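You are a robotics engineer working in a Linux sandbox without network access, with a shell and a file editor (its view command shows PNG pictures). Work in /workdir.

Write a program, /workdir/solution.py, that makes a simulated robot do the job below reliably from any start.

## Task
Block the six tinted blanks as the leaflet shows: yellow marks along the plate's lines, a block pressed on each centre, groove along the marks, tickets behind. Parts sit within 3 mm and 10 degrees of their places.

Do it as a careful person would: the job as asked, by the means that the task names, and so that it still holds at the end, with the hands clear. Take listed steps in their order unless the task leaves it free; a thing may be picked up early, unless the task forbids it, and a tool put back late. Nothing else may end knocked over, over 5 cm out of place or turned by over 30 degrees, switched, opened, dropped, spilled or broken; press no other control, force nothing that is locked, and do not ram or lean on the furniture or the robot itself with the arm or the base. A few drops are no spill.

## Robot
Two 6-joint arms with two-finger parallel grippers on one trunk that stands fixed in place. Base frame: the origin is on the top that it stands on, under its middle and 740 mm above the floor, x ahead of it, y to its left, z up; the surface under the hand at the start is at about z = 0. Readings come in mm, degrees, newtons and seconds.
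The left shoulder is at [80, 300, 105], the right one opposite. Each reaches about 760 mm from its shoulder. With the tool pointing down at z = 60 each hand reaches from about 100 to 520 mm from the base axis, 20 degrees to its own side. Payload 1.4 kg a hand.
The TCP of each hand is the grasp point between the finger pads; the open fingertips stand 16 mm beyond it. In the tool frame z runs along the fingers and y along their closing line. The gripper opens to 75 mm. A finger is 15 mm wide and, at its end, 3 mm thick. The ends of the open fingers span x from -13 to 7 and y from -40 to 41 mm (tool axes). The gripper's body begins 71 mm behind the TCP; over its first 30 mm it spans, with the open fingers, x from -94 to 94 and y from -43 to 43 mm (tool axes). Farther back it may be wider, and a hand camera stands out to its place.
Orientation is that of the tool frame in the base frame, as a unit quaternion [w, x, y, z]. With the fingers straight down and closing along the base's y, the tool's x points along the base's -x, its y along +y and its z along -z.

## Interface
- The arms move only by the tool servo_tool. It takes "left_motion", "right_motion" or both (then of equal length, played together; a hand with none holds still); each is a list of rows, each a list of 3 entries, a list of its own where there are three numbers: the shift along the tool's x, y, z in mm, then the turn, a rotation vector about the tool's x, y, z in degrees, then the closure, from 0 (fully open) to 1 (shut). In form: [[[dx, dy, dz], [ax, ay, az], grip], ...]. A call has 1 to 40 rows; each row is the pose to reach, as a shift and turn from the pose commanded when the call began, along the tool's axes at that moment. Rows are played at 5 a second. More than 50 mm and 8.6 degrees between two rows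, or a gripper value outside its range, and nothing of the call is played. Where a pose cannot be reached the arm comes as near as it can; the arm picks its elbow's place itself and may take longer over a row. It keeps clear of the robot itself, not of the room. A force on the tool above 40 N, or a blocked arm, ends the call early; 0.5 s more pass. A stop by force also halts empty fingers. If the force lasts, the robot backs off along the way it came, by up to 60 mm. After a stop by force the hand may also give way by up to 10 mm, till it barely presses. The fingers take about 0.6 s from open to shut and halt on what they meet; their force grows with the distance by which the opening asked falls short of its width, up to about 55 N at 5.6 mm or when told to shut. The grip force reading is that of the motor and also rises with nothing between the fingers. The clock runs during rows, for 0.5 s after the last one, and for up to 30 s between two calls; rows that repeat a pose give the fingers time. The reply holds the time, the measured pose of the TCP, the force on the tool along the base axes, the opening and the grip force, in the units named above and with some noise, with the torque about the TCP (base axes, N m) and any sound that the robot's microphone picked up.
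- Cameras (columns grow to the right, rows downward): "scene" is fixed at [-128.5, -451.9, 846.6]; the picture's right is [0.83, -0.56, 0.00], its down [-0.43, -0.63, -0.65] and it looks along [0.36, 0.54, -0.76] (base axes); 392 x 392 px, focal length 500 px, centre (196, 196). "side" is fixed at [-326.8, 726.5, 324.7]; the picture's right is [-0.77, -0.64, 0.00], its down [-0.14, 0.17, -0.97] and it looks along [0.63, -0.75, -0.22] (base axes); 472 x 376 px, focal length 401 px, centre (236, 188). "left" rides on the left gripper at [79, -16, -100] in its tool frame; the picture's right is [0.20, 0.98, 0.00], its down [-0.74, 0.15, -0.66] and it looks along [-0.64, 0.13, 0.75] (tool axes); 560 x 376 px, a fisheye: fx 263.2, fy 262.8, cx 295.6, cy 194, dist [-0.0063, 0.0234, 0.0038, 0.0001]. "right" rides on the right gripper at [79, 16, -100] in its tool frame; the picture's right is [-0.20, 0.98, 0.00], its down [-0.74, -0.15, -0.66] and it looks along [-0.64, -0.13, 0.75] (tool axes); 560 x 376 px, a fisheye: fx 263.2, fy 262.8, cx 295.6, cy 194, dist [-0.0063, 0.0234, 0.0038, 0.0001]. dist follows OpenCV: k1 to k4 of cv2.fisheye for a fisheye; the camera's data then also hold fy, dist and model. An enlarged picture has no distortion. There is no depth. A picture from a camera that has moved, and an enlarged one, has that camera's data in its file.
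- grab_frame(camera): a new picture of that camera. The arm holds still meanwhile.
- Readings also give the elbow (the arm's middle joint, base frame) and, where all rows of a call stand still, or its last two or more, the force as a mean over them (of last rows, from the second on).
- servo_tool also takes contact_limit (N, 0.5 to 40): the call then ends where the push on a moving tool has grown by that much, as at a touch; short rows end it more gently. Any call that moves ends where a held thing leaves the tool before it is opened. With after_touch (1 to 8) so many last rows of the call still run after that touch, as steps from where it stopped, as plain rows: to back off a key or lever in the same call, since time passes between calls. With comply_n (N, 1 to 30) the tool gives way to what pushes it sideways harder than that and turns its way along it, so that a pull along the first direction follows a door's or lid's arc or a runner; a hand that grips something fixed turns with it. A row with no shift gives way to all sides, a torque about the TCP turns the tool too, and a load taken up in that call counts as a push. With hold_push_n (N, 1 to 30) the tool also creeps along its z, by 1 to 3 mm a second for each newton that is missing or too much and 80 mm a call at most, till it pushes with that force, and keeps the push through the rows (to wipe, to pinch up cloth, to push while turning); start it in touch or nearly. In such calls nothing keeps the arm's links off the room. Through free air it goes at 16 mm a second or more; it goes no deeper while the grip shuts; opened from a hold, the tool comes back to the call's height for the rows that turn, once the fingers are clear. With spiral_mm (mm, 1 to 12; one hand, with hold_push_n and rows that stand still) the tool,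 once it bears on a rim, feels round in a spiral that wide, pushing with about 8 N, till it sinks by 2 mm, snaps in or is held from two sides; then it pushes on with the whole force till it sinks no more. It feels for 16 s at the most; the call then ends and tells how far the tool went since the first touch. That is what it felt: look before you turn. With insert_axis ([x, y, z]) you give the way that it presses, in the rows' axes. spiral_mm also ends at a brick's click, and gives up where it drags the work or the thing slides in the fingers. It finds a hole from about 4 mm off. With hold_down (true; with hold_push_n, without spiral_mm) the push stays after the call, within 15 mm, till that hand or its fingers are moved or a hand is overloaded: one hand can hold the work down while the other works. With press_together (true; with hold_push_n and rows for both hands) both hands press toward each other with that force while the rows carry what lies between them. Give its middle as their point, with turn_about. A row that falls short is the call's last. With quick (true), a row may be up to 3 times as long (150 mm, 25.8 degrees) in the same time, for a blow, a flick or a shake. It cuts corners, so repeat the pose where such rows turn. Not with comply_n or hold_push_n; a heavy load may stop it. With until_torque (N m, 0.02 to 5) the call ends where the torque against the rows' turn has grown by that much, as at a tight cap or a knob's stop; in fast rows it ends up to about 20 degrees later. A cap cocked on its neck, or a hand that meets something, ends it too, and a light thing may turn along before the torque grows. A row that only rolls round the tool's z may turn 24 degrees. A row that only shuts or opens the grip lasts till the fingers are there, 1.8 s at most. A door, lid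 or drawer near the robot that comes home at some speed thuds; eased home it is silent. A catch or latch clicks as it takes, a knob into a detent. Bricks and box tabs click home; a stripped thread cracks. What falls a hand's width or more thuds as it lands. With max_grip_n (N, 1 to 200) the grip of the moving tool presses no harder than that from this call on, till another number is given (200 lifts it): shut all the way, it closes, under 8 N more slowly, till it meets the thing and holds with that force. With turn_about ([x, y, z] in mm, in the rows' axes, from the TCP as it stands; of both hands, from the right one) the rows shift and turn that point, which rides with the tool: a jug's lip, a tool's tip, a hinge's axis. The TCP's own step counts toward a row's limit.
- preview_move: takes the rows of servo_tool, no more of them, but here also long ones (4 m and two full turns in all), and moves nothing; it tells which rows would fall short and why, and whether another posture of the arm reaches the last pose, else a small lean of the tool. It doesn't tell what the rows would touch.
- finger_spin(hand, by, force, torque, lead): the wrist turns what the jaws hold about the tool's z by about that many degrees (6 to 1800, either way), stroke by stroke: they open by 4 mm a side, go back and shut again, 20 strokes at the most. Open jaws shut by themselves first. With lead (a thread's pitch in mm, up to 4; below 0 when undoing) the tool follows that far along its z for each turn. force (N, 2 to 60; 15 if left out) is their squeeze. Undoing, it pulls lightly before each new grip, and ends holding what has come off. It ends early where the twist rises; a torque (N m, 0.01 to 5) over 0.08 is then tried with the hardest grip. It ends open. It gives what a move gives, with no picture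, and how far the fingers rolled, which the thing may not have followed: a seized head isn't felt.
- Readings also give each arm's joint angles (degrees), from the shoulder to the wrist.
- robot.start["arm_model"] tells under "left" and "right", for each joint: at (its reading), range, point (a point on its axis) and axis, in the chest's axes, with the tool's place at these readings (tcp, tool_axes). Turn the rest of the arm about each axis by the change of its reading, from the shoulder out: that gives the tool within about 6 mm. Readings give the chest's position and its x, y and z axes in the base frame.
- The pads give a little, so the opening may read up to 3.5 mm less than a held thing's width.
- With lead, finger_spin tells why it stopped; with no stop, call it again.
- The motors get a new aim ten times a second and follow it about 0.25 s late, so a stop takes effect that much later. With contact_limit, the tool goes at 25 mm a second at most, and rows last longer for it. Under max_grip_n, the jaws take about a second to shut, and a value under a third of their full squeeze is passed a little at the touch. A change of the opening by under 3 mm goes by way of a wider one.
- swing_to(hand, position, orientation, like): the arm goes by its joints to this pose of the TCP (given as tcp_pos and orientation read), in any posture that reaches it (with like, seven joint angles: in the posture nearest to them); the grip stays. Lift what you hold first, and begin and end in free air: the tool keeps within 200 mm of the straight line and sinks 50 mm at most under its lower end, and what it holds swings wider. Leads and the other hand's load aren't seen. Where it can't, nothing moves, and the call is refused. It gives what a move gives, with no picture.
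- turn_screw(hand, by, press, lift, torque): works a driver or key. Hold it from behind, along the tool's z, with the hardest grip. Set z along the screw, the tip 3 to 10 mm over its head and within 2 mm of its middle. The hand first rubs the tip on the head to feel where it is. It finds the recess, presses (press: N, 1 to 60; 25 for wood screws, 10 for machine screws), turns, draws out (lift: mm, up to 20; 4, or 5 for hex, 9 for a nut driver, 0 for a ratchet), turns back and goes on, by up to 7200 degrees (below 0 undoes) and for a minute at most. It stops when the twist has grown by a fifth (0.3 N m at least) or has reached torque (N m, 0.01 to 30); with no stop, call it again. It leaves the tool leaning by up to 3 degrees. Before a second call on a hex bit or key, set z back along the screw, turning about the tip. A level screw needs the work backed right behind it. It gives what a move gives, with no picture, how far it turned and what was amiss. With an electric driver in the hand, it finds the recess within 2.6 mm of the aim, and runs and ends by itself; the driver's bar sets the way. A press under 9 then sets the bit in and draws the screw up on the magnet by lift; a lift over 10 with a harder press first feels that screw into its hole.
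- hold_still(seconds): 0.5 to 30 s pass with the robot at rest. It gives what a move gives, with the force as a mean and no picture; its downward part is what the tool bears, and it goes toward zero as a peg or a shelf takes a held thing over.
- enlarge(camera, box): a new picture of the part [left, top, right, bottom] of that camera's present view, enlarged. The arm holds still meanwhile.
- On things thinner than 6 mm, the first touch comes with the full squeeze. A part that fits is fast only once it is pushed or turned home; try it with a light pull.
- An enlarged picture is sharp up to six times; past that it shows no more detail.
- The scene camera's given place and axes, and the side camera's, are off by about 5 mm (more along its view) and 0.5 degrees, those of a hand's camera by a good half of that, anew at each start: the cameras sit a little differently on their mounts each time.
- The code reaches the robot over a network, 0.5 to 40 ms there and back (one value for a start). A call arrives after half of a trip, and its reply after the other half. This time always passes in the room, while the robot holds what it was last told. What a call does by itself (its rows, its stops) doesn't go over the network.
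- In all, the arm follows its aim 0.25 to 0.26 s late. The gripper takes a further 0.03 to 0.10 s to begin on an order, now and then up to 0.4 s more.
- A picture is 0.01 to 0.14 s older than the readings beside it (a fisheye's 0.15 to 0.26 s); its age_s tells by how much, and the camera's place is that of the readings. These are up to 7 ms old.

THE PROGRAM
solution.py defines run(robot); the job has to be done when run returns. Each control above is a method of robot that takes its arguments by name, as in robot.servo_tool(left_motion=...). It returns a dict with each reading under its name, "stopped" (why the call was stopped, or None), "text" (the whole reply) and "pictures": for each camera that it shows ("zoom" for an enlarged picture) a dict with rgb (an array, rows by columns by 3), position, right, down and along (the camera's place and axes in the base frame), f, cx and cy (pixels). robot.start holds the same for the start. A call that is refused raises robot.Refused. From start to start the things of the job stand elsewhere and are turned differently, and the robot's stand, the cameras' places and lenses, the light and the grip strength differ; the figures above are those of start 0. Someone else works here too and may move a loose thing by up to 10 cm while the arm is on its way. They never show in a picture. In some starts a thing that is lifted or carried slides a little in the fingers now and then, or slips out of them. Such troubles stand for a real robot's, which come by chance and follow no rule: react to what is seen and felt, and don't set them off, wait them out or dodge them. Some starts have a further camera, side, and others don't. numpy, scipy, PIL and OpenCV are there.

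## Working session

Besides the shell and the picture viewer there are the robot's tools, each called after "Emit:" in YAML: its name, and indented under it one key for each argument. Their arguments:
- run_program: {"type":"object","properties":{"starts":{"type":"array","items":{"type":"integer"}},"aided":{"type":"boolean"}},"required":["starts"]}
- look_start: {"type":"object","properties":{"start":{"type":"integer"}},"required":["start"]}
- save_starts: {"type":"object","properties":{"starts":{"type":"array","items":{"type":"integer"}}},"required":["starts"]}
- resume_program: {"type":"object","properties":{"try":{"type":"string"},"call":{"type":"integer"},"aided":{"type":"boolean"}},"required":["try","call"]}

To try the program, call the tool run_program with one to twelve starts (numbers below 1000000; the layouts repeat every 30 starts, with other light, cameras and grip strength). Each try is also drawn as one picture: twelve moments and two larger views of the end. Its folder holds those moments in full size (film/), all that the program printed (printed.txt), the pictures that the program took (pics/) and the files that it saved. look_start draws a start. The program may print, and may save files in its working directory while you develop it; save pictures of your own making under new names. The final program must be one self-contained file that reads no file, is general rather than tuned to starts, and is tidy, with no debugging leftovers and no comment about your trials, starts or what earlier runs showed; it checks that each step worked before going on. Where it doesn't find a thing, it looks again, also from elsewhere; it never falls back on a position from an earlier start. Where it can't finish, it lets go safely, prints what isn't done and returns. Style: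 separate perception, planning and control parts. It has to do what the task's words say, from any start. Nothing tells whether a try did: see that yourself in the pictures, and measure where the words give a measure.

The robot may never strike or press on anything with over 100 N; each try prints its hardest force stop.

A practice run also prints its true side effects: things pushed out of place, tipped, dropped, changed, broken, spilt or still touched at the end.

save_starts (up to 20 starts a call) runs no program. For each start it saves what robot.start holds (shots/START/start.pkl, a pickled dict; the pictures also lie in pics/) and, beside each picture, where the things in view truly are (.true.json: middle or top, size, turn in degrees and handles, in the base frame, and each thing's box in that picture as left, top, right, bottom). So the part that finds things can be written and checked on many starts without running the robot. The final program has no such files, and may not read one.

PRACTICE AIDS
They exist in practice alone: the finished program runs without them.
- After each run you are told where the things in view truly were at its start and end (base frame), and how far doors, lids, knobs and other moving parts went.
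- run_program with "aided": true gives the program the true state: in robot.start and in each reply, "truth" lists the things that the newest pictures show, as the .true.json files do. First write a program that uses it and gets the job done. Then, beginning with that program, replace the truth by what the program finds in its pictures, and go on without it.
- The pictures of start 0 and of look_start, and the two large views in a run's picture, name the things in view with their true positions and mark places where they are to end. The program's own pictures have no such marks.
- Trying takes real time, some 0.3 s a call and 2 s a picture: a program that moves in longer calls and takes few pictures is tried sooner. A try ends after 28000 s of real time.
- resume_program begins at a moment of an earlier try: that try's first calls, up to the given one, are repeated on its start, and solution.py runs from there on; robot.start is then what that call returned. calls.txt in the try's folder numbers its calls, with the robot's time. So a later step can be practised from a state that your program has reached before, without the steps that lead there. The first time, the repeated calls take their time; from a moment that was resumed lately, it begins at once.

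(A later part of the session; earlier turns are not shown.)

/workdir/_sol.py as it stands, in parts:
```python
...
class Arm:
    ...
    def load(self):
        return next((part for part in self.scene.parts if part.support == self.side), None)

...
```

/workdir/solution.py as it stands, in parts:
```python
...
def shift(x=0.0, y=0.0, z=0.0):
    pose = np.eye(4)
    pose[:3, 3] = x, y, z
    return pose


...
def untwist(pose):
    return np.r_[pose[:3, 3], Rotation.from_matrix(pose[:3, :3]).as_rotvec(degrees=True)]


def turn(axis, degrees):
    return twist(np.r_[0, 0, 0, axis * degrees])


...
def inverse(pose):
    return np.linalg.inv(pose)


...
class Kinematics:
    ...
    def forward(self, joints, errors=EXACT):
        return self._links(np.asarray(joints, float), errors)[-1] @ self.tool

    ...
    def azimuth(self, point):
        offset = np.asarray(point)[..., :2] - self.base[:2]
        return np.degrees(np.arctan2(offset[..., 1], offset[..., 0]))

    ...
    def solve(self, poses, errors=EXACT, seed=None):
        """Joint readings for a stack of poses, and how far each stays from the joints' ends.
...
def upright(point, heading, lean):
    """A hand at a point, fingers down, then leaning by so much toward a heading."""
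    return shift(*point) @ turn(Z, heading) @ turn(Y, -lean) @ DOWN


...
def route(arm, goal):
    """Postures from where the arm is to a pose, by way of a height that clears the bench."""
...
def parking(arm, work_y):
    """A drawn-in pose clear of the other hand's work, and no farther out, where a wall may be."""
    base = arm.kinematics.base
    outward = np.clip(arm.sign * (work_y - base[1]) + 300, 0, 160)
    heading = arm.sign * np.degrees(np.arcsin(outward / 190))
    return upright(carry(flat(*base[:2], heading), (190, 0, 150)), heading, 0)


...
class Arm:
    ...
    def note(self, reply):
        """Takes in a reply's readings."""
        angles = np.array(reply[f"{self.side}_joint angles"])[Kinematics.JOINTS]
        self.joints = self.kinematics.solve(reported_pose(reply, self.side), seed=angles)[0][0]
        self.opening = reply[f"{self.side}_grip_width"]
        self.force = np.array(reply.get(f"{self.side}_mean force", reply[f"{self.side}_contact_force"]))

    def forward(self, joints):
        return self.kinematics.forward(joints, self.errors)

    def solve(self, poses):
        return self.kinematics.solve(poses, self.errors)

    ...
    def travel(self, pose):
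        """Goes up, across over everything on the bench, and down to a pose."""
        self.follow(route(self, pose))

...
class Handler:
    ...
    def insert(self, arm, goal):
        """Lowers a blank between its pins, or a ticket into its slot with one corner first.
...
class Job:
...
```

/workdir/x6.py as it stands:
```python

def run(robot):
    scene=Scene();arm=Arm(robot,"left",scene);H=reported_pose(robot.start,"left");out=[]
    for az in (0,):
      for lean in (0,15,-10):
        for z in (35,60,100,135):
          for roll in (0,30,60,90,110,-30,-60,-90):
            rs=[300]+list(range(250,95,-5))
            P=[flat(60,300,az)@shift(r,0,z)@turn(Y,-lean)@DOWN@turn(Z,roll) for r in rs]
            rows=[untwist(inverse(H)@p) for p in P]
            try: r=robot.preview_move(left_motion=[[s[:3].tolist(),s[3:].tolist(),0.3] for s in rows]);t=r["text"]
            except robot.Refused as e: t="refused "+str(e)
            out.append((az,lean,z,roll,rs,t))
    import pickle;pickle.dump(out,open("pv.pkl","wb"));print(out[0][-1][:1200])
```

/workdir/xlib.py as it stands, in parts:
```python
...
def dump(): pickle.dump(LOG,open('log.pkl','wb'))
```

View /workdir/runs/038_start305/film.png

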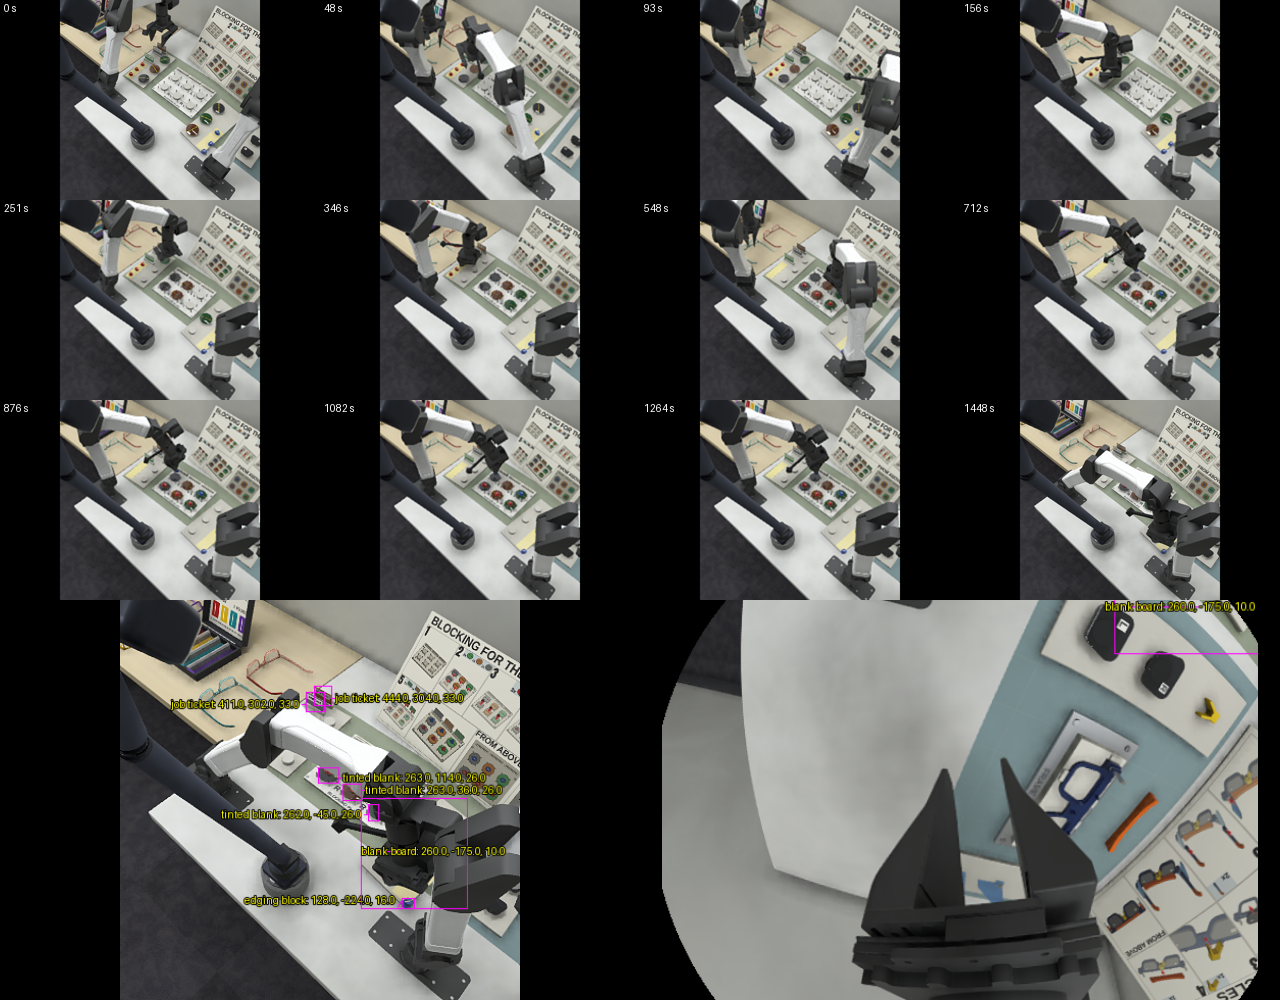

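```bash
cd /workdir; sed -n 125,215p runs/038_start305/log.txt | cut -c1-220
```

```text
   #294 al 0.85 block 0.97 hand[-2.2 -0.0 -0.7 0.2 0.1 -0.2]
    nudge 5x [-1.7 0.3 -0.1] -> [0.2 0.7 -0.3]
   #301 al 0.82 block 0.96 hand[-1.1 -0.5 -1.6 -0.1 -0.0 -0.5]
   #305 al 0.90 block 1.00 w13.6 held[0.3 -0.2 9.2]
   #308 al 0.83 block 1.00 miss[1.0 2.7 27.3 1.0 -0.3 0.1] F[0 0 1]
    poise [47 8 109 60 91 -27]
   #311 al 0.83 block 1.00 miss[-2.2 -1.2 12.2 -1.6 2.4 0.1] F[2 -2 0]
    nudge 5x [-0.7 0.4 -0.1] -> [-0.2 -0.0 -0.1]
   #318 al 0.82 block 1.00 miss[-2.3 -2.1 12.4 -1.8 2.3 0.0] F[-1 2 -1]
   #321 al 0.89 block 1.00 miss[-0.5 0.1 3.6 -0.4 1.0 0.1] F[-0 -0 0]
    on 6.6 -> 2.9
  #323 push 24 [0.2 -0.2 22.0]
   #329 al 0.84 block 0.97 AT[1.1 0.7 0.4]
PICK #329 red block left lean 0 cost 0.9 [256 305 9] sag [0.0 -0.0 0.1 -0.1 0.0 0.0] fr [0.2 0.3 0.5 0.6 0.5 0.4]
   #332 al 0.89 block 0.90 hand[-0.4 -0.1 24.5 0.1 0.2 2.5]
   #335 al 0.87 block 0.97 hand[-1.3 0.6 -0.1 0.2 0.2 0.0]
   #339 al 0.88 block 1.00 w13.6 held[-1.0 -0.0 10.8]
   #342 al 0.86 block 1.00 miss[1.8 1.0 29.2 1.1 -0.2 0.3] F[1 1 1]
    poise [55 22 91 65 91 -19]
   #345 al 0.86 block 1.00 miss[-2.7 0.0 12.8 -0.9 1.9 -0.0] F[3 -3 1]
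    nudge 2x [-0.6 1.2 -0.0] -> [-0.3 0.4 -0.0]
   #349 al 0.86 block 1.00 miss[-3.1 -0.8 12.7 -1.1 2.0 0.0] F[-1 1 -1]
   #352 al 0.88 block 1.00 miss[-1.2 -0.1 3.2 -0.0 0.7 0.0] F[-3 2 1]
    on 6.2 -> 2.8
  #354 push 24 [0.4 -0.4 22.1]
   #360 al 0.85 block 0.84 AT[0.1 0.3 0.7]
PICK #360 red block left lean 0 cost 1.2 [211 303 9] sag [0.0 -0.1 0.1 -0.1 0.0 0.0] fr [0.2 0.4 0.6 0.6 0.5 0.4]
   #364 al 0.85 block 0.95 hand[-0.1 2.1 25.8 -0.1 -0.2 -0.5]
   #367 al 0.76 block 0.94 hand[-2.1 0.9 -0.3 -0.1 0.1 -0.9]
    nudge 1x [-2.0 -1.8 -0.6] -> [0.8 0.3 -0.6]
   #370 al 0.81 block 0.97 hand[1.5 -0.7 -0.6 1.2 0.2 -1.1]
   #374 al 0.82 block 1.00 w13.6 held[0.3 0.1 10.2]
   #377 al 0.89 block 0.90 miss[1.0 4.4 27.1 1.0 -0.3 0.7] F[1 -1 2]
    poise [54 26 85 67 92 100]
   #380 al 0.87 block 0.88 miss[-3.1 -0.5 13.3 -1.1 1.6 -0.2] F[2 -2 1]
    nudge 6x [0.6 1.2 0.1] -> [0.0 -0.2 0.2]
   #388 al 0.89 block 0.88 miss[-1.5 -1.5 12.4 -1.7 1.1 -0.3] F[0 -0 1]
   #391 al 0.87 block 0.89 miss[0.2 -0.6 2.3 -0.8 -0.1 -0.1] F[-1 2 -0]
    on 5.3 -> 2.8
  #393 push 24 [-0.4 0.6 22.0]
   #399 al 0.85 block 0.95 AT[0.1 -0.1 -0.5]
PICK #399 blue block left lean 30 cost 5.5 [127 -224 9] sag [0.0 -0.0 0.1 -0.1 0.0 0.0] fr [0.2 0.3 0.6 0.6 0.5 0.4]
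   #403 al 0.87 block 0.85 hand[-2.0 -0.1 23.2 -1.3 -0.2 -2.7]
!! setback #404 the left arm stopped: left hand out of reach, approached as far as the arm can
STOCK #406 ['block'] [127 -224]
!! setback #407 the left arm stopped: left hand out of reach, approached as far as the arm can
  id #418 block [127 -226 8] blue 0.00 0.91
PICK #418 blue block right lean 0 cost 2.4 [174 -225 9] sag [0.0 0.0 -0.1 0.1 -0.0 0.0] fr [0.2 0.3 0.6 0.6 0.5 0.4]
   #421 al 0.79 block 0.93 hand[0.1 0.3 23.9 0.3 -0.0 -3.0]
   #424 al 0.81 block 0.90 hand[-0.0 0.7 0.6 0.4 0.0 -0.4]
   #428 al 0.79 block 0.87 w13.6 held[-0.3 -0.2 11.9]
   #432 al 0.99 block 0.89 miss[0.1 1.9 28.2 0.3 0.1 0.0] F[1 1 1]
    poise [48 29 81 66 91 -41]
   #435 al 1.00 block 0.89 miss[1.3 -0.7 12.5 -1.1 -1.3 0.3] F[2 4 1]
    nudge 4x [-1.0 0.3 0.2] -> [0.0 -0.1 0.1]
   #441 al 1.00 block 0.89 miss[1.9 -1.1 11.3 -1.2 -1.5 0.3] F[-0 -0 0]
   #444 al 0.99 block 0.89 miss[0.4 -0.1 2.3 -0.2 -0.3 0.3] F[-2 -2 0]
    on 5.3 -> 3.4
  #446 push 24 [-0.9 -0.9 20.8]
   #452 al 1.00 block 0.83 AT[0.2 -0.1 -0.8]
PICK #454 blue block left lean 25 cost 4.1 [235 -216 9] sag [0.0 -0.0 -0.0 0.0 0.0 0.0] fr [0.2 0.3 0.6 0.7 0.5 0.4]
   #458 al 0.84 block 0.97 hand[-5.2 2.1 31.3 3.1 0.1 5.7]
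   #462 al 0.75 block 0.89 hand[-0.7 4.0 4.9 0.0 0.5 0.2]
    nudge 6x [-5.0 -0.5 0.2] -> [0.2 -0.4 -0.3]
   #473 al 0.77 block 0.83 hand[-3.8 9.0 -1.3 0.3 1.2 -0.5]
    nudge 7x [-10.2 0.5 -0.2] -> [0.6 0.3 -0.8]
   #484 al 0.74 block 0.82 hand[-2.0 4.4 0.4 0.1 -0.8 -1.7]
    nudge 4x [-5.0 -0.7 -0.9] -> [-0.8 -0.4 -0.8]
   #491 al 0.74 block 0.81 hand[-2.4 3.1 -1.1 0.4 -1.6 -1.7]
    nudge 4x [-3.5 0.2 -0.9] -> [0.7 -0.8 -0.7]
   #500 al 0.85 block 0.74 w13.6 held[0.2 -0.2 15.3]
   #503 al 0.71 block 0.72 miss[5.3 1.6 39.4 -0.9 0.3 0.3] F[0 -2 2]
    poise [29 -2 121 34 78 -25]
   #506 al 0.71 block 0.72 miss[4.2 -0.6 18.3 -2.1 1.2 0.5] F[-0 -0 1]
    nudge 8x [-5.7 -3.9 -0.0] -> [-5.2 0.8 -0.0]
   #516 al 0.73 block 0.72 miss[-1.7 0.7 26.1 -2.3 3.7 -0.1] F[-1 0 -1]
    nudge 8x [-5.1 1.7 -0.1] -> [-6.9 0.8 -0.3]
   #526 al 0.70 block 0.73 miss[-1.4 2.2 32.8 -2.7 4.5 0.0] F[2 0 0]
    poise [29 -2 121 33 78 -25]
   #529 al 0.70 block 0.72 miss[2.7 -1.8 19.6 -2.5 1.5 0.7] F[-0 0 2]
    nudge 8x [-4.0 -3.5 -0.2] -> [-4.2 1.8 -0.2]
   #539 al 0.71 block 0.73 miss[-3.2 0.3 27.4 -2.8 4.0 -0.1] F[1 0 -1]
    nudge 8x [-4.0 2.3 -0.2] -> [-9.7 0.1 -0.1]
   #549 al 0.73 block 0.70 miss[-0.1 2.6 33.0 -3.0 4.2 -0.1] F[-2 0 -2]
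    poise [29 -1 121 34 77 -25]
   #552 al 0.74 block 0.72 miss[3.9 1.1 17.1 -1.7 1.5 0.5] F[-2 2 -0]
   #552 al 0.74 blank 0.97 d[0.3 1.6 0.2 -0.0 0.0 -0.1]
    poise [29 -1 121 33 77 -25]
   #555 al 0.72 block 0.72 miss[0.4 -0.7 17.7 -2.1 1.7 0.1] F[-2 2 -2]
    nudge 8x [-3.3 -0.7 -0.0] -> [-2.6 0.5 -0.2]
   #565 al 0.71 block 0.72 miss[-3.4 -1.4 24.8 -2.9 3.3 -0.0] F[2 -1 0]
```

```bash
cd /workdir; grep -n "^--\|^>>\|transfer\|TRANS\|cost" runs/037_start305/log.txt | cut -c1-200 | head -40; cat devlog.py
```

```text
44:PICK #68 grey blank right lean 0 cost 2.2 [338 -150 20] sag [-0.2 -0.2 0.3 0.0 -0.1 -0.1] fr [0.2 0.5 0.4 0.6 0.4 0.3]
57:PICK #108 grey blank left lean 0 cost 0.8 [230 227 20] sag [0.0 -0.0 0.0 -0.1 0.0 -0.1] fr [0.3 0.7 0.6 0.6 0.4 0.4]
70:PICK #145 brown blank left lean 0 cost 0.8 [315 232 20] sag [-0.1 -0.2 0.2 -0.2 0.0 -0.1] fr [0.2 0.7 0.6 0.6 0.4 0.4]
79:PICK #168 brown blank left lean 0 cost 0.8 [169 -130 20] sag [-0.1 -0.2 0.1 -0.2 0.0 -0.2] fr [0.2 0.7 0.6 0.6 0.4 0.4]
90:PICK #200 green blank left lean 5 cost 1.0 [400 237 20] sag [-0.0 -0.2 0.1 -0.1 0.0 -0.1] fr [0.3 0.7 0.6 0.6 0.4 0.4]
99:PICK #225 green blank left lean 0 cost 1.2 [254 -140 20] sag [-0.0 -0.2 -0.0 -0.0 0.0 -0.2] fr [0.3 0.7 0.4 0.6 0.4 0.4]
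110:PICK #256 red block left lean 0 cost 0.9 [255 305 9] sag [-0.0 -0.4 0.0 -0.1 0.1 0.0] fr [0.3 0.8 0.5 0.6 0.4 0.3]
121:PICK #284 red block left lean 0 cost 0.9 [301 308 9] sag [-0.1 -0.1 0.1 -0.2 0.0 -0.1] fr [0.2 0.7 0.5 0.6 0.4 0.3]
130:PICK #308 red block left lean 0 cost 1.2 [211 302 9] sag [0.0 -0.4 0.2 -0.2 0.0 -0.2] fr [0.2 0.7 0.6 0.6 0.4 0.3]
145:PICK #345 blue block left lean 30 cost 5.5 [127 -224 9] sag [-0.0 -0.2 0.1 -0.1 -0.1 -0.2] fr [0.3 0.7 0.6 0.6 0.4 0.3]
160:PICK #395 blue block right lean 0 cost 2.0 [235 -216 9] sag [-0.0 -0.2 -0.0 0.1 -0.1 -0.0] fr [0.2 0.6 0.5 0.7 0.4 0.3]
173:PICK #436 blue block right lean 0 cost 2.4 [174 -225 9] sag [-0.0 -0.2 0.0 -0.0 -0.1 0.0] fr [0.1 0.5 0.6 0.7 0.4 0.3]
377:PICK #777 grey ticket left lean 0 cost 0.0 [413 302 8] sag [-0.0 -0.4 1.2 -0.6 -0.1 -0.5] fr [0.2 0.3 0.1 0.5 0.5 0.2]
582:PICK #1254 brown ticket left lean 10 cost 0.8 [447 305 8] sag [-0.0 0.1 0.6 -0.3 -0.1 -0.4] fr [0.2 0.4 0.2 0.4 0.4 0.3]
811:PICK #1778 grey ticket left lean 5 cost 1.5 [411 303 8] sag [-0.0 -0.1 0.8 -0.5 0.0 -0.5] fr [0.3 0.6 0.3 0.3 0.5 0.2]
839:PICK #1853 green ticket left lean 20 cost 3.6 [341 298 8] sag [0.2 -0.1 0.1 -0.4 -0.0 -0.3] fr [0.3 0.6 0.4 0.4 0.5 0.3]
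1024:PICK #2217 green ticket left lean 20 cost 6.5 [341 300 8] sag [0.3 0.5 -0.1 -0.5 -0.0 -0.4] fr [0.2 0.7 0.5 0.5 0.5 0.2]


# ---- development log
_LOG=[]
def _tilt(p): return np.degrees(np.arccos(np.clip(p[2,2],-1,1)))
def _f(v,n=1): return '['+' '.join(f'{x:.{n}f}' for x in np.ravel(v))+']'
def _log(*a): _LOG.append(' '.join(map(str,a)))
def _wrap(cls,name,after=None,before=None):
    f=getattr(cls,name)
    def g(self,*a,**k):
        if before: before(self,*a,**k)
        try: r=f(self,*a,**k)
        except Setback as e:
            if not getattr(e,'seen',0): _log(f'!! setback #{_ncall()}',e); e.seen=1
            raise
        if after: after(self,r,*a,**k)
        return r
    setattr(cls,name,g)
_G={'goal':None,'fit':None,'al':'','grip':None}
def _ncall():
    r=_G['robot']; return len(r.calls) if 'calls' in r.__dict__ else r.i
_wrap(Eyes,'__init__',lambda s,r,robot,sc:_G.update(robot=robot))
_wrap(Tracer,'polish',lambda s,r,*a:_G.update(fit=r))
_wrap(View,'trace',lambda s,r,*a:_G.update(share=r[1],best=max(_G.get('best',0),r[1])))
_wrap(Scene,'_trace_fixtures',lambda s,r,*a:_G['tf'].append(r[0].share if r[1] else 9))
_wrap(Scene,'align',lambda s,r,arm,p,*a:_G.update(al=f"al {max(_G['tf']):.2f}") or (r or _log(f'  #{_ncall()} align failed',_G['al'])),lambda *a:_G.update(tf=[]))
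_wrap(Job,'review',None,lambda s,p:_log(f'!! REVIEW #{_ncall()}',[x.name for x in p]))
_wrap(Scene,'anchor',lambda s,r,n,pl,*a:_log('anchor',f'#{_ncall()}',n,r,_G['al'],_f(pl,0),_f(s.state[s.SLOTS[n]])))
def _meas(s,r,v,part):
    P=s.scene.pose(part);t=f"   #{_ncall()} {_G['al']} {part.kind} {_G['best']:.2f}"+(f" d{_f(_G['fit'].state)}" if np.abs(_G['fit'].state[:3]).max()>1.5 or not r else "")
    try:
        if part.support in s.scene.arms and _G['goal']:
            a=s.scene.arms[part.support];t+=f" miss{_f(untwist(inverse(_G['goal']())@P))} F{_f(a.force,0)}"
        elif part.support in s.scene.arms: t+=f" w{s.scene.arms[part.support].opening} held{_f(carry(part.local,(0,0,HANDLING[part.kind].contact)))}"
        elif _G['grip'] is not None:
            a=_G['arm'];t+=f" hand{_f(np.r_[(a.pose-P@_G['grip'])[:3,3],untwist(inverse(P@_G['grip'])@a.pose)[3:]])}"
        elif part is not _G.get('part') and _G['goal']:
            if r and np.abs(_G['fit'].state[:3]).max()<1.5 and _G['share']>.7: return
        elif _G['goal']: t+=f" AT{_f(untwist(inverse(_G['goal']())@P)[[0,1,5]])}"
    except Exception as e: t+=repr(e)
    _log(t)
_wrap(Eyes,'measure',_meas,lambda *a:_G.update(best=0))
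_wrap(Eyes,'identify',lambda s,r,v,a,k,c,m,g:_log('  id',f'#{_ncall()}',k,_f(g[0][:3,3],0),f"{s.scene.parts[-1].colour} {s.scene.parts[-1].redness:.2f}" if r else 'NO',f"{_G['best']:.2f}"),lambda *a:_G.update(best=0))
_wrap(Eyes,'calibrate',lambda s,r,a,p:_log('cal',a.side,a.calibrated,_f(_G['fit'].state),f"{_G['fit'].share:.2f}"))
_wrap(Handler,'pick',lambda s,r,p,pl:_G.update(grip=None),lambda s,p,pl:(_G.update(goal=None,grip=pl.grip,arm=pl.arm,part=p),_log(f"PICK #{_ncall()}",p,pl.arm.side,f"lean {180-_tilt(pl.grip):.0f} cost {pl.cost:.1f}",_f(s.scene.pose(p)[:3,3],0),'sag',_f(pl.arm.sag),'fr',_f(pl.arm.friction))))
_wrap(Arm,'poise',lambda s,r,*a:_log('    poise',_f(s.joints,0)))
_wrap(Handler,'leave',lambda s,r,*a:_G.update(goal=None))
_wrap(Handler,'place',None,lambda s,a,g,*b:_G.update(goal=g,grip=None))
_wrap(Arm,'aim')
_wrap(Eyes,'follow')
_wrap(Arm,'push',lambda s,r,f,*a,**k:f and _log(f'  #{_ncall()} push',round(f),_f(s.force)))
def _nb(s,p,pt,w,*h): _G['nb']=(_ncall(),s.misaim(p,pt))
_wrap(Arm,'nudge',lambda s,r,p,pt,w,*h:_log(f"    nudge {_ncall()-_G['nb'][0]}x",_f(_G['nb'][1][3:]),'->',_f(s.misaim(p,pt)[3:])),_nb)
_wrap(Handler,'put_back',None,lambda s,a,o:_log(f'PUT BACK #{_ncall()}'))
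_wrap(Job,'inspect',None,lambda s:(_G.update(goal=None,grip=None),_log(f'INSPECT #{_ncall()}')))
_wrap(Job,'take_stock',None,lambda s,*h:(_G.update(goal=None,grip=None),s.scene.missing() and _log(f'STOCK #{_ncall()}',s.scene.missing(),_f(h,0))))
_wrap(Job,'finish',lambda s,r:_log('END',f'#{_ncall()}',[p.name for st in s.steps for p in st if not s.holder(p)],*[f"\n  {p} {p.support} {_f(np.r_[p.local[:3,3],yaw_of(p.local)])}" for p in s.scene.parts]))
for _n in ('pick','place','steer','insert','press'): _wrap(Handler,_n)
_wrap(Eyes,'look')
def _so(s,p,pt): _G['so']=(carry(s.pose,pt)-carry(p,pt))[2]
_wrap(Arm,'swing_on',lambda s,r,p,pt:_log(f"    on {_G['so']:.1f} -> {(carry(s.pose,pt)-carry(p,pt))[2]:.1f}"),_so)
```

```bash
cd /workdir; cat > tx2.py <<'E'
import sys,glob,pickle
d=sorted(glob.glob(f'/workdir/runs/*{sys.argv[1]}*'))[-1]
S,C=pickle.load(open(d+'/rec.pkl','rb'))
for i in map(int,sys.argv[2:]):
    n,k,r=C[i-1]
    print(i,n,{a:(len(b) if isinstance(b,list) else b) for a,b in k.items()})
    print(r if isinstance(r,tuple) else (r['text'],[a for a in r]))
E
python3 tx2.py 038_start305 404 407; grep -l "swing_to\|preview_move" *.py src*/*.py; grep -l "out of reach" runs/*/printed.txt runs/*/log.txt 2>/dev/null
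```

```text
404 servo_tool {'left_motion': 3}
("time: 482.6\nleft_tcp_pos: [128.4, -219.4, 65.6]\nleft_orientation: [0.115, 0.866, 0.43, -0.227]\nleft_contact_force: [-0.4, -0.1, -0.2]\nleft_torque: [0.03, -0.01, 0.09]\nleft_grip_width: 28.6\nleft_gripper_force: 0.0\nleft_joint angles: [79.0, 47.7, 0.0, 51.9, 59.6, 68.6, -44.3]\nleft_elbow: [101.1, 88.9, 283.0]\nleft hand out of reach, approached as far as the arm can: row 1 (row 1: the arm would meet the robot's body; short by 24.0 mm and 2.0 degrees)\nright_tcp_pos: [153.9, -462.8, 153.7]\nright_orientation: [0.007, 0.489, 0.872, -0.012]\nright_contact_force: [1.1, 1.1, 1.0]\nright_torque: [0.01, 0.01, 0.01]\nright_grip_width: 66.6\nright_gripper_force: 0.1\nright_joint angles: [-59.2, -9.7, 0.0, 106.7, 81.6, 90.8, -0.7]\nright_elbow: [48.0, -279.0, 365.0]\nleft joints allow a turn about the tool's z of: [70.0, -170.0]\nchest position: [-0.3, 0.1, 105.2]\nchest axes: [[1.0, 0.0, 0.0], [0.0, 1.0, 0.0], [0.0, 0.0, 1.0]]", ['stopped', 'text', 'time', 'left_tcp_pos', 'left_orientation', 'left_contact_force', 'left_torque', 'left_grip_width', 'left_gripper_force', 'left_joint angles', 'left_elbow', 'left hand out of reach, approached as far as the arm can', 'right_tcp_pos', 'right_orientation', 'right_contact_force', 'right_torque', 'right_grip_width', 'right_gripper_force', 'right_joint angles', 'right_elbow', "left joints allow a turn about the tool's z of", 'chest position', 'chest axes', 'pictures'])
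407 servo_tool {'left_motion': 14}
("time: 488.2\nleft_tcp_pos: [112.1, -168.4, 135.0]\nleft_orientation: [0.103, 0.703, 0.694, -0.117]\nleft_contact_force: [0.8, -2.1, -0.5]\nleft_torque: [-0.04, -0.01, -0.01]\nleft_grip_width: 28.6\nleft_gripper_force: 0.2\nleft_joint angles: [83.1, 43.3, 0.0, 42.0, 77.1, 86.6, -7.1]\nleft_elbow: [84.0, 101.0, 296.9]\nleft hand out of reach, approached as far as the arm can: row 11 (row 11: the arm would meet the other arm; short by 5.0 mm and 3.0 degrees)\nright_tcp_pos: [153.9, -462.8, 153.7]\nright_orientation: [0.007, 0.489, 0.872, -0.012]\nright_contact_force: [-0.2, 0.5, 0.7]\nright_torque: [0.03, 0.02, 0.02]\nright_grip_width: 66.6\nright_gripper_force: 0.0\nright_joint angles: [-59.2, -9.7, 0.0, 106.7, 81.6, 90.8, -0.7]\nright_elbow: [48.0, -279.0, 365.0]\nleft joints allow a turn about the tool's z of: [0.0, -130.0]\nchest position: [-0.3, 0.1, 105.2]\nchest axes: [[1.0, 0.0, 0.0], [0.0, 1.0, 0.0], [0.0, 0.0, 1.0]]", ['stopped', 'text', 'time', 'left_tcp_pos', 'left_orientation', 'left_contact_force', 'left_torque', 'left_grip_width', 'left_gripper_force', 'left_joint angles', 'left_elbow', 'left hand out of reach, approached as far as the arm can', 'right_tcp_pos', 'right_orientation', 'right_contact_force', 'right_torque', 'right_grip_width', 'right_gripper_force', 'right_joint angles', 'right_elbow', "left joints allow a turn about the tool's z of", 'chest position', 'chest axes', 'pictures'])
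x6.py
runs/025_start104/printed.txt
runs/038_start305/printed.txt
runs/025_start104/log.txt
runs/038_start305/log.txt
```

```bash
cd /workdir; cat src/10_geometry.py; cat xr.py; cat devwrap.py
```

```text
"""Block six tinted lens blanks on the blocking plate, as the leaflet shows.

The arms' readings are off by millimetres and degrees, so every grasp and every placing is
steered by the hand camera: edge models of the plate, the boards, the parts and the fingers are
traced in each picture. Lengths are in mm, angles in degrees, poses are 4 x 4 matrices.
"""
import itertools
from contextlib import suppress
from dataclasses import dataclass, field
from functools import lru_cache

import cv2
import numpy as np
from scipy import ndimage
from scipy.optimize import linear_sum_assignment
from scipy.spatial import ConvexHull
from scipy.spatial.transform import Rotation


class Setback(Exception):
    """A step did not work, perhaps because a part was not where it was thought to be."""

    def __init__(self, reason, part=None):
        super().__init__(reason)
        self.part = part


# ======================================================================================
# Geometry
# ======================================================================================

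X, Y, Z = np.eye(3)


def shift(x=0.0, y=0.0, z=0.0):
    pose = np.eye(4)
    pose[:3, 3] = x, y, z
    return pose


def twist(vector):
    """The pose with the shift vector[:3] and the rotation vector vector[3:]."""
    pose = shift(*vector[:3])
    pose[:3, :3] = cv2.Rodrigues(np.radians(np.asarray(vector[3:6], float)))[0]
    return pose


def untwist(pose):
    return np.r_[pose[:3, 3], Rotation.from_matrix(pose[:3, :3]).as_rotvec(degrees=True)]


def turn(axis, degrees):
    return twist(np.r_[0, 0, 0, axis * degrees])


def flat(x, y, yaw, z=0.0):
    return shift(x, y, z) @ turn(Z, yaw)


def inverse(pose):
    return np.linalg.inv(pose)


def carry(pose, points):
    return np.asarray(points, float) @ pose[:3, :3].T + pose[:3, 3]


def unit(vectors):
    vectors = np.asarray(vectors, float)
    return vectors / np.maximum(np.linalg.norm(vectors, axis=-1, keepdims=True), 1e-9)


def wrap(degrees, period=360.0):
    return (degrees + period / 2) % period - period / 2


def yaw_of(pose):
    return np.degrees(np.arctan2(pose[1, 0], pose[0, 0]))


def distance(a, b):
    """How far apart two poses are, seen from above."""
    return float(np.linalg.norm(a[:2, 3] - b[:2, 3]))


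@dataclass
class Solid:
    """A convex body, kept as its bounding planes and as points along its edges."""

    planes: np.ndarray
    wire: np.ndarray

    @classmethod
    def hull(cls, corners):
        corners = np.array(corners, float)
        planes = np.unique(ConvexHull(corners).equations.round(4), axis=0)
        touching = (np.abs(corners @ planes[:, :3].T + planes[:, 3]) < 0.05).astype(int)
        pairs = corners[np.argwhere(np.triu(touching @ touching.T >= 2, 1))]
        wire = [np.linspace(a, b, 2 + int(np.linalg.norm(b - a) / 6)) for a, b in pairs]
        return cls(planes, np.unique(np.concatenate(wire), axis=0))

    @classmethod
    def box(cls, xs, ys, zs):
        return cls.hull(list(itertools.product(xs, ys, zs)))

    @classmethod
    def drum(cls, x, y, radii, zs, sides=16):
        """An upright cylinder; radii is one number or the two half axes of an oval."""
        angles = np.arange(sides) * 2 * np.pi / sides
        ring = np.c_[np.cos(angles), np.sin(angles)] * radii + [x, y]
        return cls.hull([(*point, z) for point in ring for z in zs])

    def at(self, pose):
        return Solid(self.planes @ inverse(pose), carry(pose, self.wire))

    def clearance(self, points):
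        """A lower bound of each point's distance from the body; negative inside."""
        return (points @ self.planes[:, :3].T + self.planes[:, 3]).max(axis=-1)

    def gap(self, other):
        return min(self.clearance(other.wire).min(), other.clearance(self.wire).min())

    def hides(self, eye, points, margin):
        """Whether the body, grown by the margin, lies between the eye and each point."""
        start = self.planes[:, :3] @ eye + self.planes[:, 3] - margin
        slope = (points - eye) @ self.planes[:, :3].T
        slope = np.where(np.abs(slope) < 1e-9, 1e-9, slope)
        crossing = -start / slope
        enters = np.where(slope < 0, crossing, 0.0).max(axis=-1)
        leaves = np.where(slope > 0, crossing, 1.0).min(axis=-1)
        return enters < np.minimum(leaves, 1.0)


class Kinematics:
    """Forward and inverse kinematics of one arm, for many postures at a time.

    errors holds by how much the six joints read off, then the shift and the tilt of the arm's foot.
    """

    JOINTS, EXACT = [0, 1, 3, 4, 5, 6], np.zeros(11)
    SHOULDER, ELBOW, WRIST, ROLL = 1, 2, [3, 4, 5], 5

    def __init__(self, start, side):
        model = start["arm_model"][side]
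        chest = np.eye(4)
        chest[:3, :3] = np.array(start["chest axes"]).T
        chest[:3, 3] = start["chest position"]
        self.rest = np.array(model["at"])[self.JOINTS]
        self.limits = np.array(model["range"], float)[self.JOINTS]
        self.limits[self.ELBOW, 0] += 6.0        # the arm is not steady when nearly straight
        self.points = carry(chest, model["point"])[self.JOINTS]
        self.axes = unit(np.array(model["axis"])[self.JOINTS] @ chest[:3, :3].T)
        tool = shift(*model["tcp"])
        tool[:3, :3] = Rotation.from_matrix(np.array(model["tool_axes"]).T).as_matrix()
        self.tool = chest @ tool
        self.base = self.points[0]

    def _links(self, joints, errors):
        """The motion of each link away from the rest posture."""
        angles = np.radians(joints + errors[:6] - self.rest)
        motion, links = shift(*self.base) @ twist(np.r_[errors[6:], 0]) @ shift(*-self.base), []
        for k, (point, axis) in enumerate(zip(self.points, self.axes)):
            cross = np.cross(np.eye(3), axis)
            angle = angles[..., k, None, None]
            spin = np.eye(3) + np.sin(angle) * cross + (1 - np.cos(angle)) * (cross @ cross)
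            step = np.zeros(spin.shape[:-2] + (4, 4))
            step[..., :3, :3], step[..., :3, 3], step[..., 3, 3] = spin, point - spin @ point, 1
            motion = motion @ step
            links.append(motion)
        return links

    def forward(self, joints, errors=EXACT):
        return self._links(np.asarray(joints, float), errors)[-1] @ self.tool

    def _rates(self, links, points):
        """For each joint, the velocity of a point of the hand and the hand's spin, per radian."""
        rates = []
        for link, point, axis in zip(links, self.points, self.axes):
            direction = link[..., :3, :3] @ axis
            pivot = link[..., :3, :3] @ point + link[..., :3, 3]
            rates.append(np.concatenate([np.cross(direction, points - pivot), direction], axis=-1))
        return np.stack(rates, axis=-2)

    def rates(self, joints, point, errors=EXACT):
        return self._rates(self._links(joints, errors), point)

    def azimuth(self, point):
        offset = np.asarray(point)[..., :2] - self.base[:2]
        return np.degrees(np.arctan2(offset[..., 1], offset[..., 0]))

    def _seed(self, poses):
        heading = self.azimuth(poses[:, :3, 3] - 150 * poses[:, :3, 2])
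        facing = np.degrees(np.arctan2(-poses[:, 0, 1], poses[:, 1, 1]))
        joints = np.tile(self.rest, (len(poses), 1))
        joints[:, 0] = heading * np.sign(self.axes[0, 2])
        joints[:, self.ROLL] = wrap(facing - heading) * np.sign(self.axes[self.ROLL, 2])
        return joints

    def solve(self, poses, errors=EXACT, seed=None):
        """Joint readings for a stack of poses, and how far each stays from the joints' ends.

        That margin is negative for a pose out of reach.
        """
        poses = np.reshape(poses, (-1, 4, 4))
        joints = self._seed(poses) if seed is None else np.tile(seed, (len(poses), 1))
        lever = 200.0
        for _ in range(25):
            links = self._links(joints, errors)
            tool = links[-1] @ self.tool
            spin = Rotation.from_matrix(poses[:, :3, :3] @ tool[:, :3, :3].transpose(0, 2, 1))
            error = np.c_[poses[:, :3, 3] - tool[:, :3, 3], lever * spin.as_rotvec()]
            miss = np.linalg.norm(error, axis=1)
            if miss.max() < 0.01:
                break
            rates = self._rates(links, tool[:, :3, 3]) * np.repeat([1, lever], 3)
            normal = rates @ rates.transpose(0, 2, 1) + 4.0 * np.eye(6)
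            step = np.degrees(np.linalg.solve(normal, rates @ error[..., None])[..., 0])
            joints = joints + step * np.minimum(1, 25 / (np.abs(step).max(axis=1) + 1e-9))[:, None]
            joints[:, self.ELBOW] = np.clip(joints[:, self.ELBOW], *self.limits[self.ELBOW])
        joints[:, self.ROLL] = wrap(joints[:, self.ROLL])
        room = np.minimum(joints - self.limits[:, 0], self.limits[:, 1] - joints)
        room[:, self.ELBOW] /= 4
        return joints, np.where(miss < 0.3, room.min(axis=1), -miss)

def _prime(robot):
    S=dict(robot.start);S['pictures']={}
    for side in ('left','right'):
        r=robot.servo_tool(**{side+'_motion':[[[0,0,0],[0,0,0],0.0]]*4})
    for side in ('left','right'):
        g=robot.grab_frame(camera=side);S['pictures'][side]=g['pictures'][side]
    S.update({k:v for k,v in r.items() if k!='pictures'})
    robot.start=S


# ---- development wrapper
import pickle as _pk, traceback as _tb, time as _tm
def _pack(r):
    if not isinstance(r,dict): return r
    r=dict(r)
    if r.get('pictures'): r['pictures']={k:{**p,'rgb':None} for k,p in r['pictures'].items()}
    return r
class _Rec:
    def __init__(s, robot):
        s._r=robot; s.start=robot.start; s.Refused=robot.Refused; s.calls=[]; s.notes=[]
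    def __getattr__(s, name):
        f=getattr(s._r,name)
        def g(**kw):
            try: r=f(**kw)
            except s.Refused as e:
                s.calls.append((name,kw,('refused',str(e)))); raise
            s.calls.append((name,kw,_pack(r))); return r
        return g
_run=run
def run(robot):
    np.set_printoptions(precision=2,suppress=True,linewidth=200)
    rec=_Rec(robot)
    try: _run(rec)
    except Exception: print(_tb.format_exc()[-1200:])
    open("log.txt","w").write("\n".join(_LOG)+"\n")
    _pk.dump((_pack(robot.start),rec.calls),open('rec.pkl','wb'))
```

```bash
cd /workdir; grep -n "swing_to\|preview_move" x6.py; cat > x9.py <<'E'

def run(robot):
    np.set_printoptions(precision=2,suppress=True,linewidth=200)
    import pickle
    job=Job(robot); L,R=job.left,job.right
    R.travel(parking(R,-175-45))
    def rows_for(arm,postures):
        to_tool=inverse(arm.kinematics.forward(arm.aimed))
        steps=[untwist(to_tool@p) for p in arm.kinematics.forward(postures)]
        return [[s[:3].tolist(),s[3:].tolist(),0.5] for s in steps]
    def pv(arm,postures):
        try: r=robot.preview_move(**{arm.side+'_motion':rows_for(arm,np.array(postures))})
        except robot.Refused as e: return 'REFUSED '+str(e)
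        return r
    print(pv(L,route(L,upright((300,0,100),-50,0))))
    print(pv(L,route(L,upright((127,-224,20),-85,30))))
    print(pv(L,L.solve([upright((127,-224,45),-85,30),upright((127,-224,20),-85,30),upright((300,0,100),-50,0)])[0]))
    L.travel(upright((250,-50,120),-60,0))
    def resync(arm):
        pose=arm.kinematics.forward(arm.joints)
        q=np.roll(Rotation.from_matrix(pose[:3,:3]).as_quat(),1)
        b=arm.joints
        try:
            r=robot.swing_to(hand=arm.side,position=pose[:3,3].tolist(),orientation=q.tolist(),like=np.insert(arm.joints,2,0).tolist())
            print('swing',r['text'][:60].replace('\n',' '),[ (k,r[k]) for k in r if not k.startswith(('left_','right_','chest','text'))])
            arm.note(r); arm.aimed=b
            print('moved by',arm.joints-b)
        except robot.Refused as e: print('swing refused',e)
    def probe(arm):
        out=[]
        for p in [upright((330,120,140),-35,0),upright((280,60,120),-55,10),upright((330,120,140),-35,0),upright((380,180,160),-15,-10),upright((330,120,140),-35,0)]:
            arm.travel(p); out.append(arm.aimed-arm.joints)
        print('lag',(out[2]+out[4])/2,'band',(out[2]-out[4])/2)
    probe(L)
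    resync(L); probe(L)
    for tgt in (upright((112,-200,135),-85,20),upright((90,-120,135),-90,10)):
        for fix in (0,1):
            try: L.travel(tgt); print('reached')
            except Setback as e: print(e)
            if fix: resync(L)
            try: probe(L)
            except Setback as e: print('probe',e)
            resync(L)
    R.travel(parking(R,-175-45))
    L.travel(upright((300,0,140),-50,0))
    rng=np.random.default_rng(0); data=[]
    for n in range(500):
        pose=upright((rng.uniform(60,260),rng.uniform(-290,0),rng.choice([12,40,100,135])),-80+rng.choice([-90,-45,0,0,45,90,130,-130])+rng.uniform(-20,20),0)
        az=L.kinematics.azimuth(pose[:3,3]); pose=shift(*pose[:3,3])@turn(turn(Z,az)[:3,1],-rng.uniform(-5,35))@shift(*-pose[:3,3])@pose
        j,room=L.solve(pose)
        if room[0]<3: continue
        r=pv(L,j); data.append((j[0],r if isinstance(r,str) else r['text']))
    pickle.dump(data,open('pv.pkl','wb'))
E
cat src/*.py x9.py > solution.py
```

```text
11:            try: r=robot.preview_move(left_motion=[[s[:3].tolist(),s[3:].tolist(),0.3] for s in rows]);t=r["text"]
```

Emit:
run_program:
  starts: [305]

```text
start 305: the program ran to its end; ended at 114 s after 332 calls; force stops 0; side effects: none; picture: runs/039_start305/film.png
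truly, at the start (base frame, mm): tinted blank middle [229.0, 226.0, 24.0], turned -51.0 degrees; edging block middle [210.0, 301.0, 16.0], turned -86.0 degrees; tinted blank middle [338.0, -150.0, 24.0], turned -146.0 degrees; edging block middle [127.0, -224.0, 16.0], turned 142.0 degrees; job ticket middle [412.0, 302.0, 33.0], turned -86.0 degrees; tinted blank middle [169.0, -131.0, 24.0], turned -16.0 degrees; edging block middle [255.0, 304.0, 16.0], turned -86.0 degrees; tinted blank middle [314.0, 231.0, 24.0], turned -111.0 degrees; edging block middle [175.0, -225.0, 16.0], turned 163.0 degrees; job ticket middle [447.0, 304.0, 33.0], turned -86.0 degrees; tinted blank middle [399.0, 236.0, 24.0], turned -26.0 degrees; edging block middle [300.0, 307.0, 16.0], turned -86.0 degrees; tinted blank middle [254.0, -141.0, 24.0], turned -76.0 degrees; edging block middle [235.0, -216.0, 16.0], turned -96.0 degrees; job ticket middle [342.0, 298.0, 33.0], turned -86.0 degrees; nose piece middle [401.0, -355.0, 14.0], turned -90.0 degrees
truly, at the end (base frame, mm): tinted blank middle [229.0, 226.0, 24.0], turned -51.0 degrees; edging block middle [210.0, 301.0, 16.0], turned -86.0 degrees; tinted blank middle [338.0, -150.0, 24.0], turned -146.0 degrees; edging block middle [127.0, -224.0, 16.0], turned 142.0 degrees; job ticket middle [412.0, 302.0, 33.0], turned -86.0 degrees; tinted blank middle [169.0, -131.0, 24.0], turned -16.0 degrees; edging block middle [255.0, 304.0, 16.0], turned -86.0 degrees; tinted blank middle [314.0, 231.0, 24.0], turned -111.0 degrees; edging block middle [175.0, -225.0, 16.0], turned 163.0 degrees; job ticket middle [447.0, 304.0, 33.0], turned -86.0 degrees; tinted blank middle [399.0, 236.0, 24.0], turned -26.0 degrees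; edging block middle [300.0, 307.0, 16.0], turned -86.0 degrees; tinted blank middle [254.0, -141.0, 24.0], turned -76.0 degrees; edging block middle [235.0, -216.0, 16.0], turned -96.0 degrees; job ticket middle [342.0, 298.0, 33.0], turned -86.0 degrees; left safety lens middle [238.0, -354.0, 23.0], turned -90.0 degrees
rees; no clear posture reaches the last pose from here)', 'left hand would fall short': 'row 8, 9, 10, 11, 12, 13 (row 8: the arm would meet the other arm; short by 18.0 mm and 2.0 degrees; no clear posture reaches the last pose from here)', 'pictures': {}}
{'stopped': None, 'text': "left hand would fall short: row 1, 2 (row 1: the arm would meet the robot's body; short by 33.0 mm and 5.0 degrees; another posture of the arm reaches the last pose)", 'left hand would fall short': "row 1, 2 (row 1: the arm would meet the robot's body; short by 33.0 mm and 5.0 degrees; another posture of the arm reaches the last pose)", 'pictures': {}}
lag [-0.06 -0.17  0.1  -0.11  0.26 -0.08] band [-0.15  0.45 -0.38  0.63  0.06  0.38]
swing time: 19.6 left_tcp_pos: [329.3, 120.9, 141.0] left_orientat [('stopped', None), ('time', 19.6), ('pictures', {})]
moved by [-0.16  0.14 -0.14  0.19 -0.17 -0.12]
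lag [-0.02  0.12 -0.36  0.14  0.54  0.02] band [-0.21  0.79 -0.57  0.57 -0.02  0.52]
the left arm stopped: left hand out of reach, approached as far as the arm can
lag [-0.24 -0.61 -0.14  0.73  0.21 -0.08] band [-0.05  0.7  -0.3   0.38  0.16  0.56]
swing time: 45.4 left_tcp_pos: [331.6, 117.4, 135.2] left_orientat [('stopped', None), ('time', 45.4), ('pictures', {})]
moved by [-0.06  0.08 -0.05  0.08 -0.03  0.09]
the left arm stopped: left hand out of reach, approached as far as the arm can
swing time: 50.0 left_tcp_pos: [133.1, -192.1, 134.1] left_orienta [('stopped', None), ('time', 50.0), ('pictures', {})]
moved by [-0.06  0.92 -1.75  1.01  0.01  0.02]
lag [-0.06 -0.13 -0.08  0.04  0.5   0.16] band [-0.23  0.7  -0.35  0.52  0.02  0.32]
swing time: 62.8 left_tcp_pos: [328.9, 120.5, 138.2] left_orientat [('stopped', None), ('time', 62.8), ('pictures', {})]
moved by [-0.1  -0.02  0.25 -0.04 -0.17  0.  ]
reached
lag [ 0.14  0.13 -0.33  0.11  0.54  0.11] band [-0.32  0.94 -0.86  0.83 -0.05  0.23]
swing time: 79.9 left_tcp_pos: [330.1, 121.5, 140.0] left_orientat [('stopped', None), ('time', 79.9), ('pictures', {})]
moved by [-0.06  0.04  0.    0.06 -0.03  0.05]
reached
swing time: 84.8 left_tcp_pos: [90.4, -123.2, 132.9] left_orientat [('stopped', None), ('time', 84.8), ('pictures', {})]
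moved by [-0.06 -0.03  0.    0.03 -0.    0.02]
lag [ 0.11 -0.23 -0.04  0.15  0.43 -0.04] band [-0.22  0.72 -0.3   0.49 -0.06  0.33]
swing time: 97.7 left_tcp_pos: [330.5, 120.6, 138.1] left_orientat [('stopped', None), ('time', 97.7), ('pictures', {})]
moved by [-0.11 -0.05  0.09 -0.07 -0.11 -0.  ]
```

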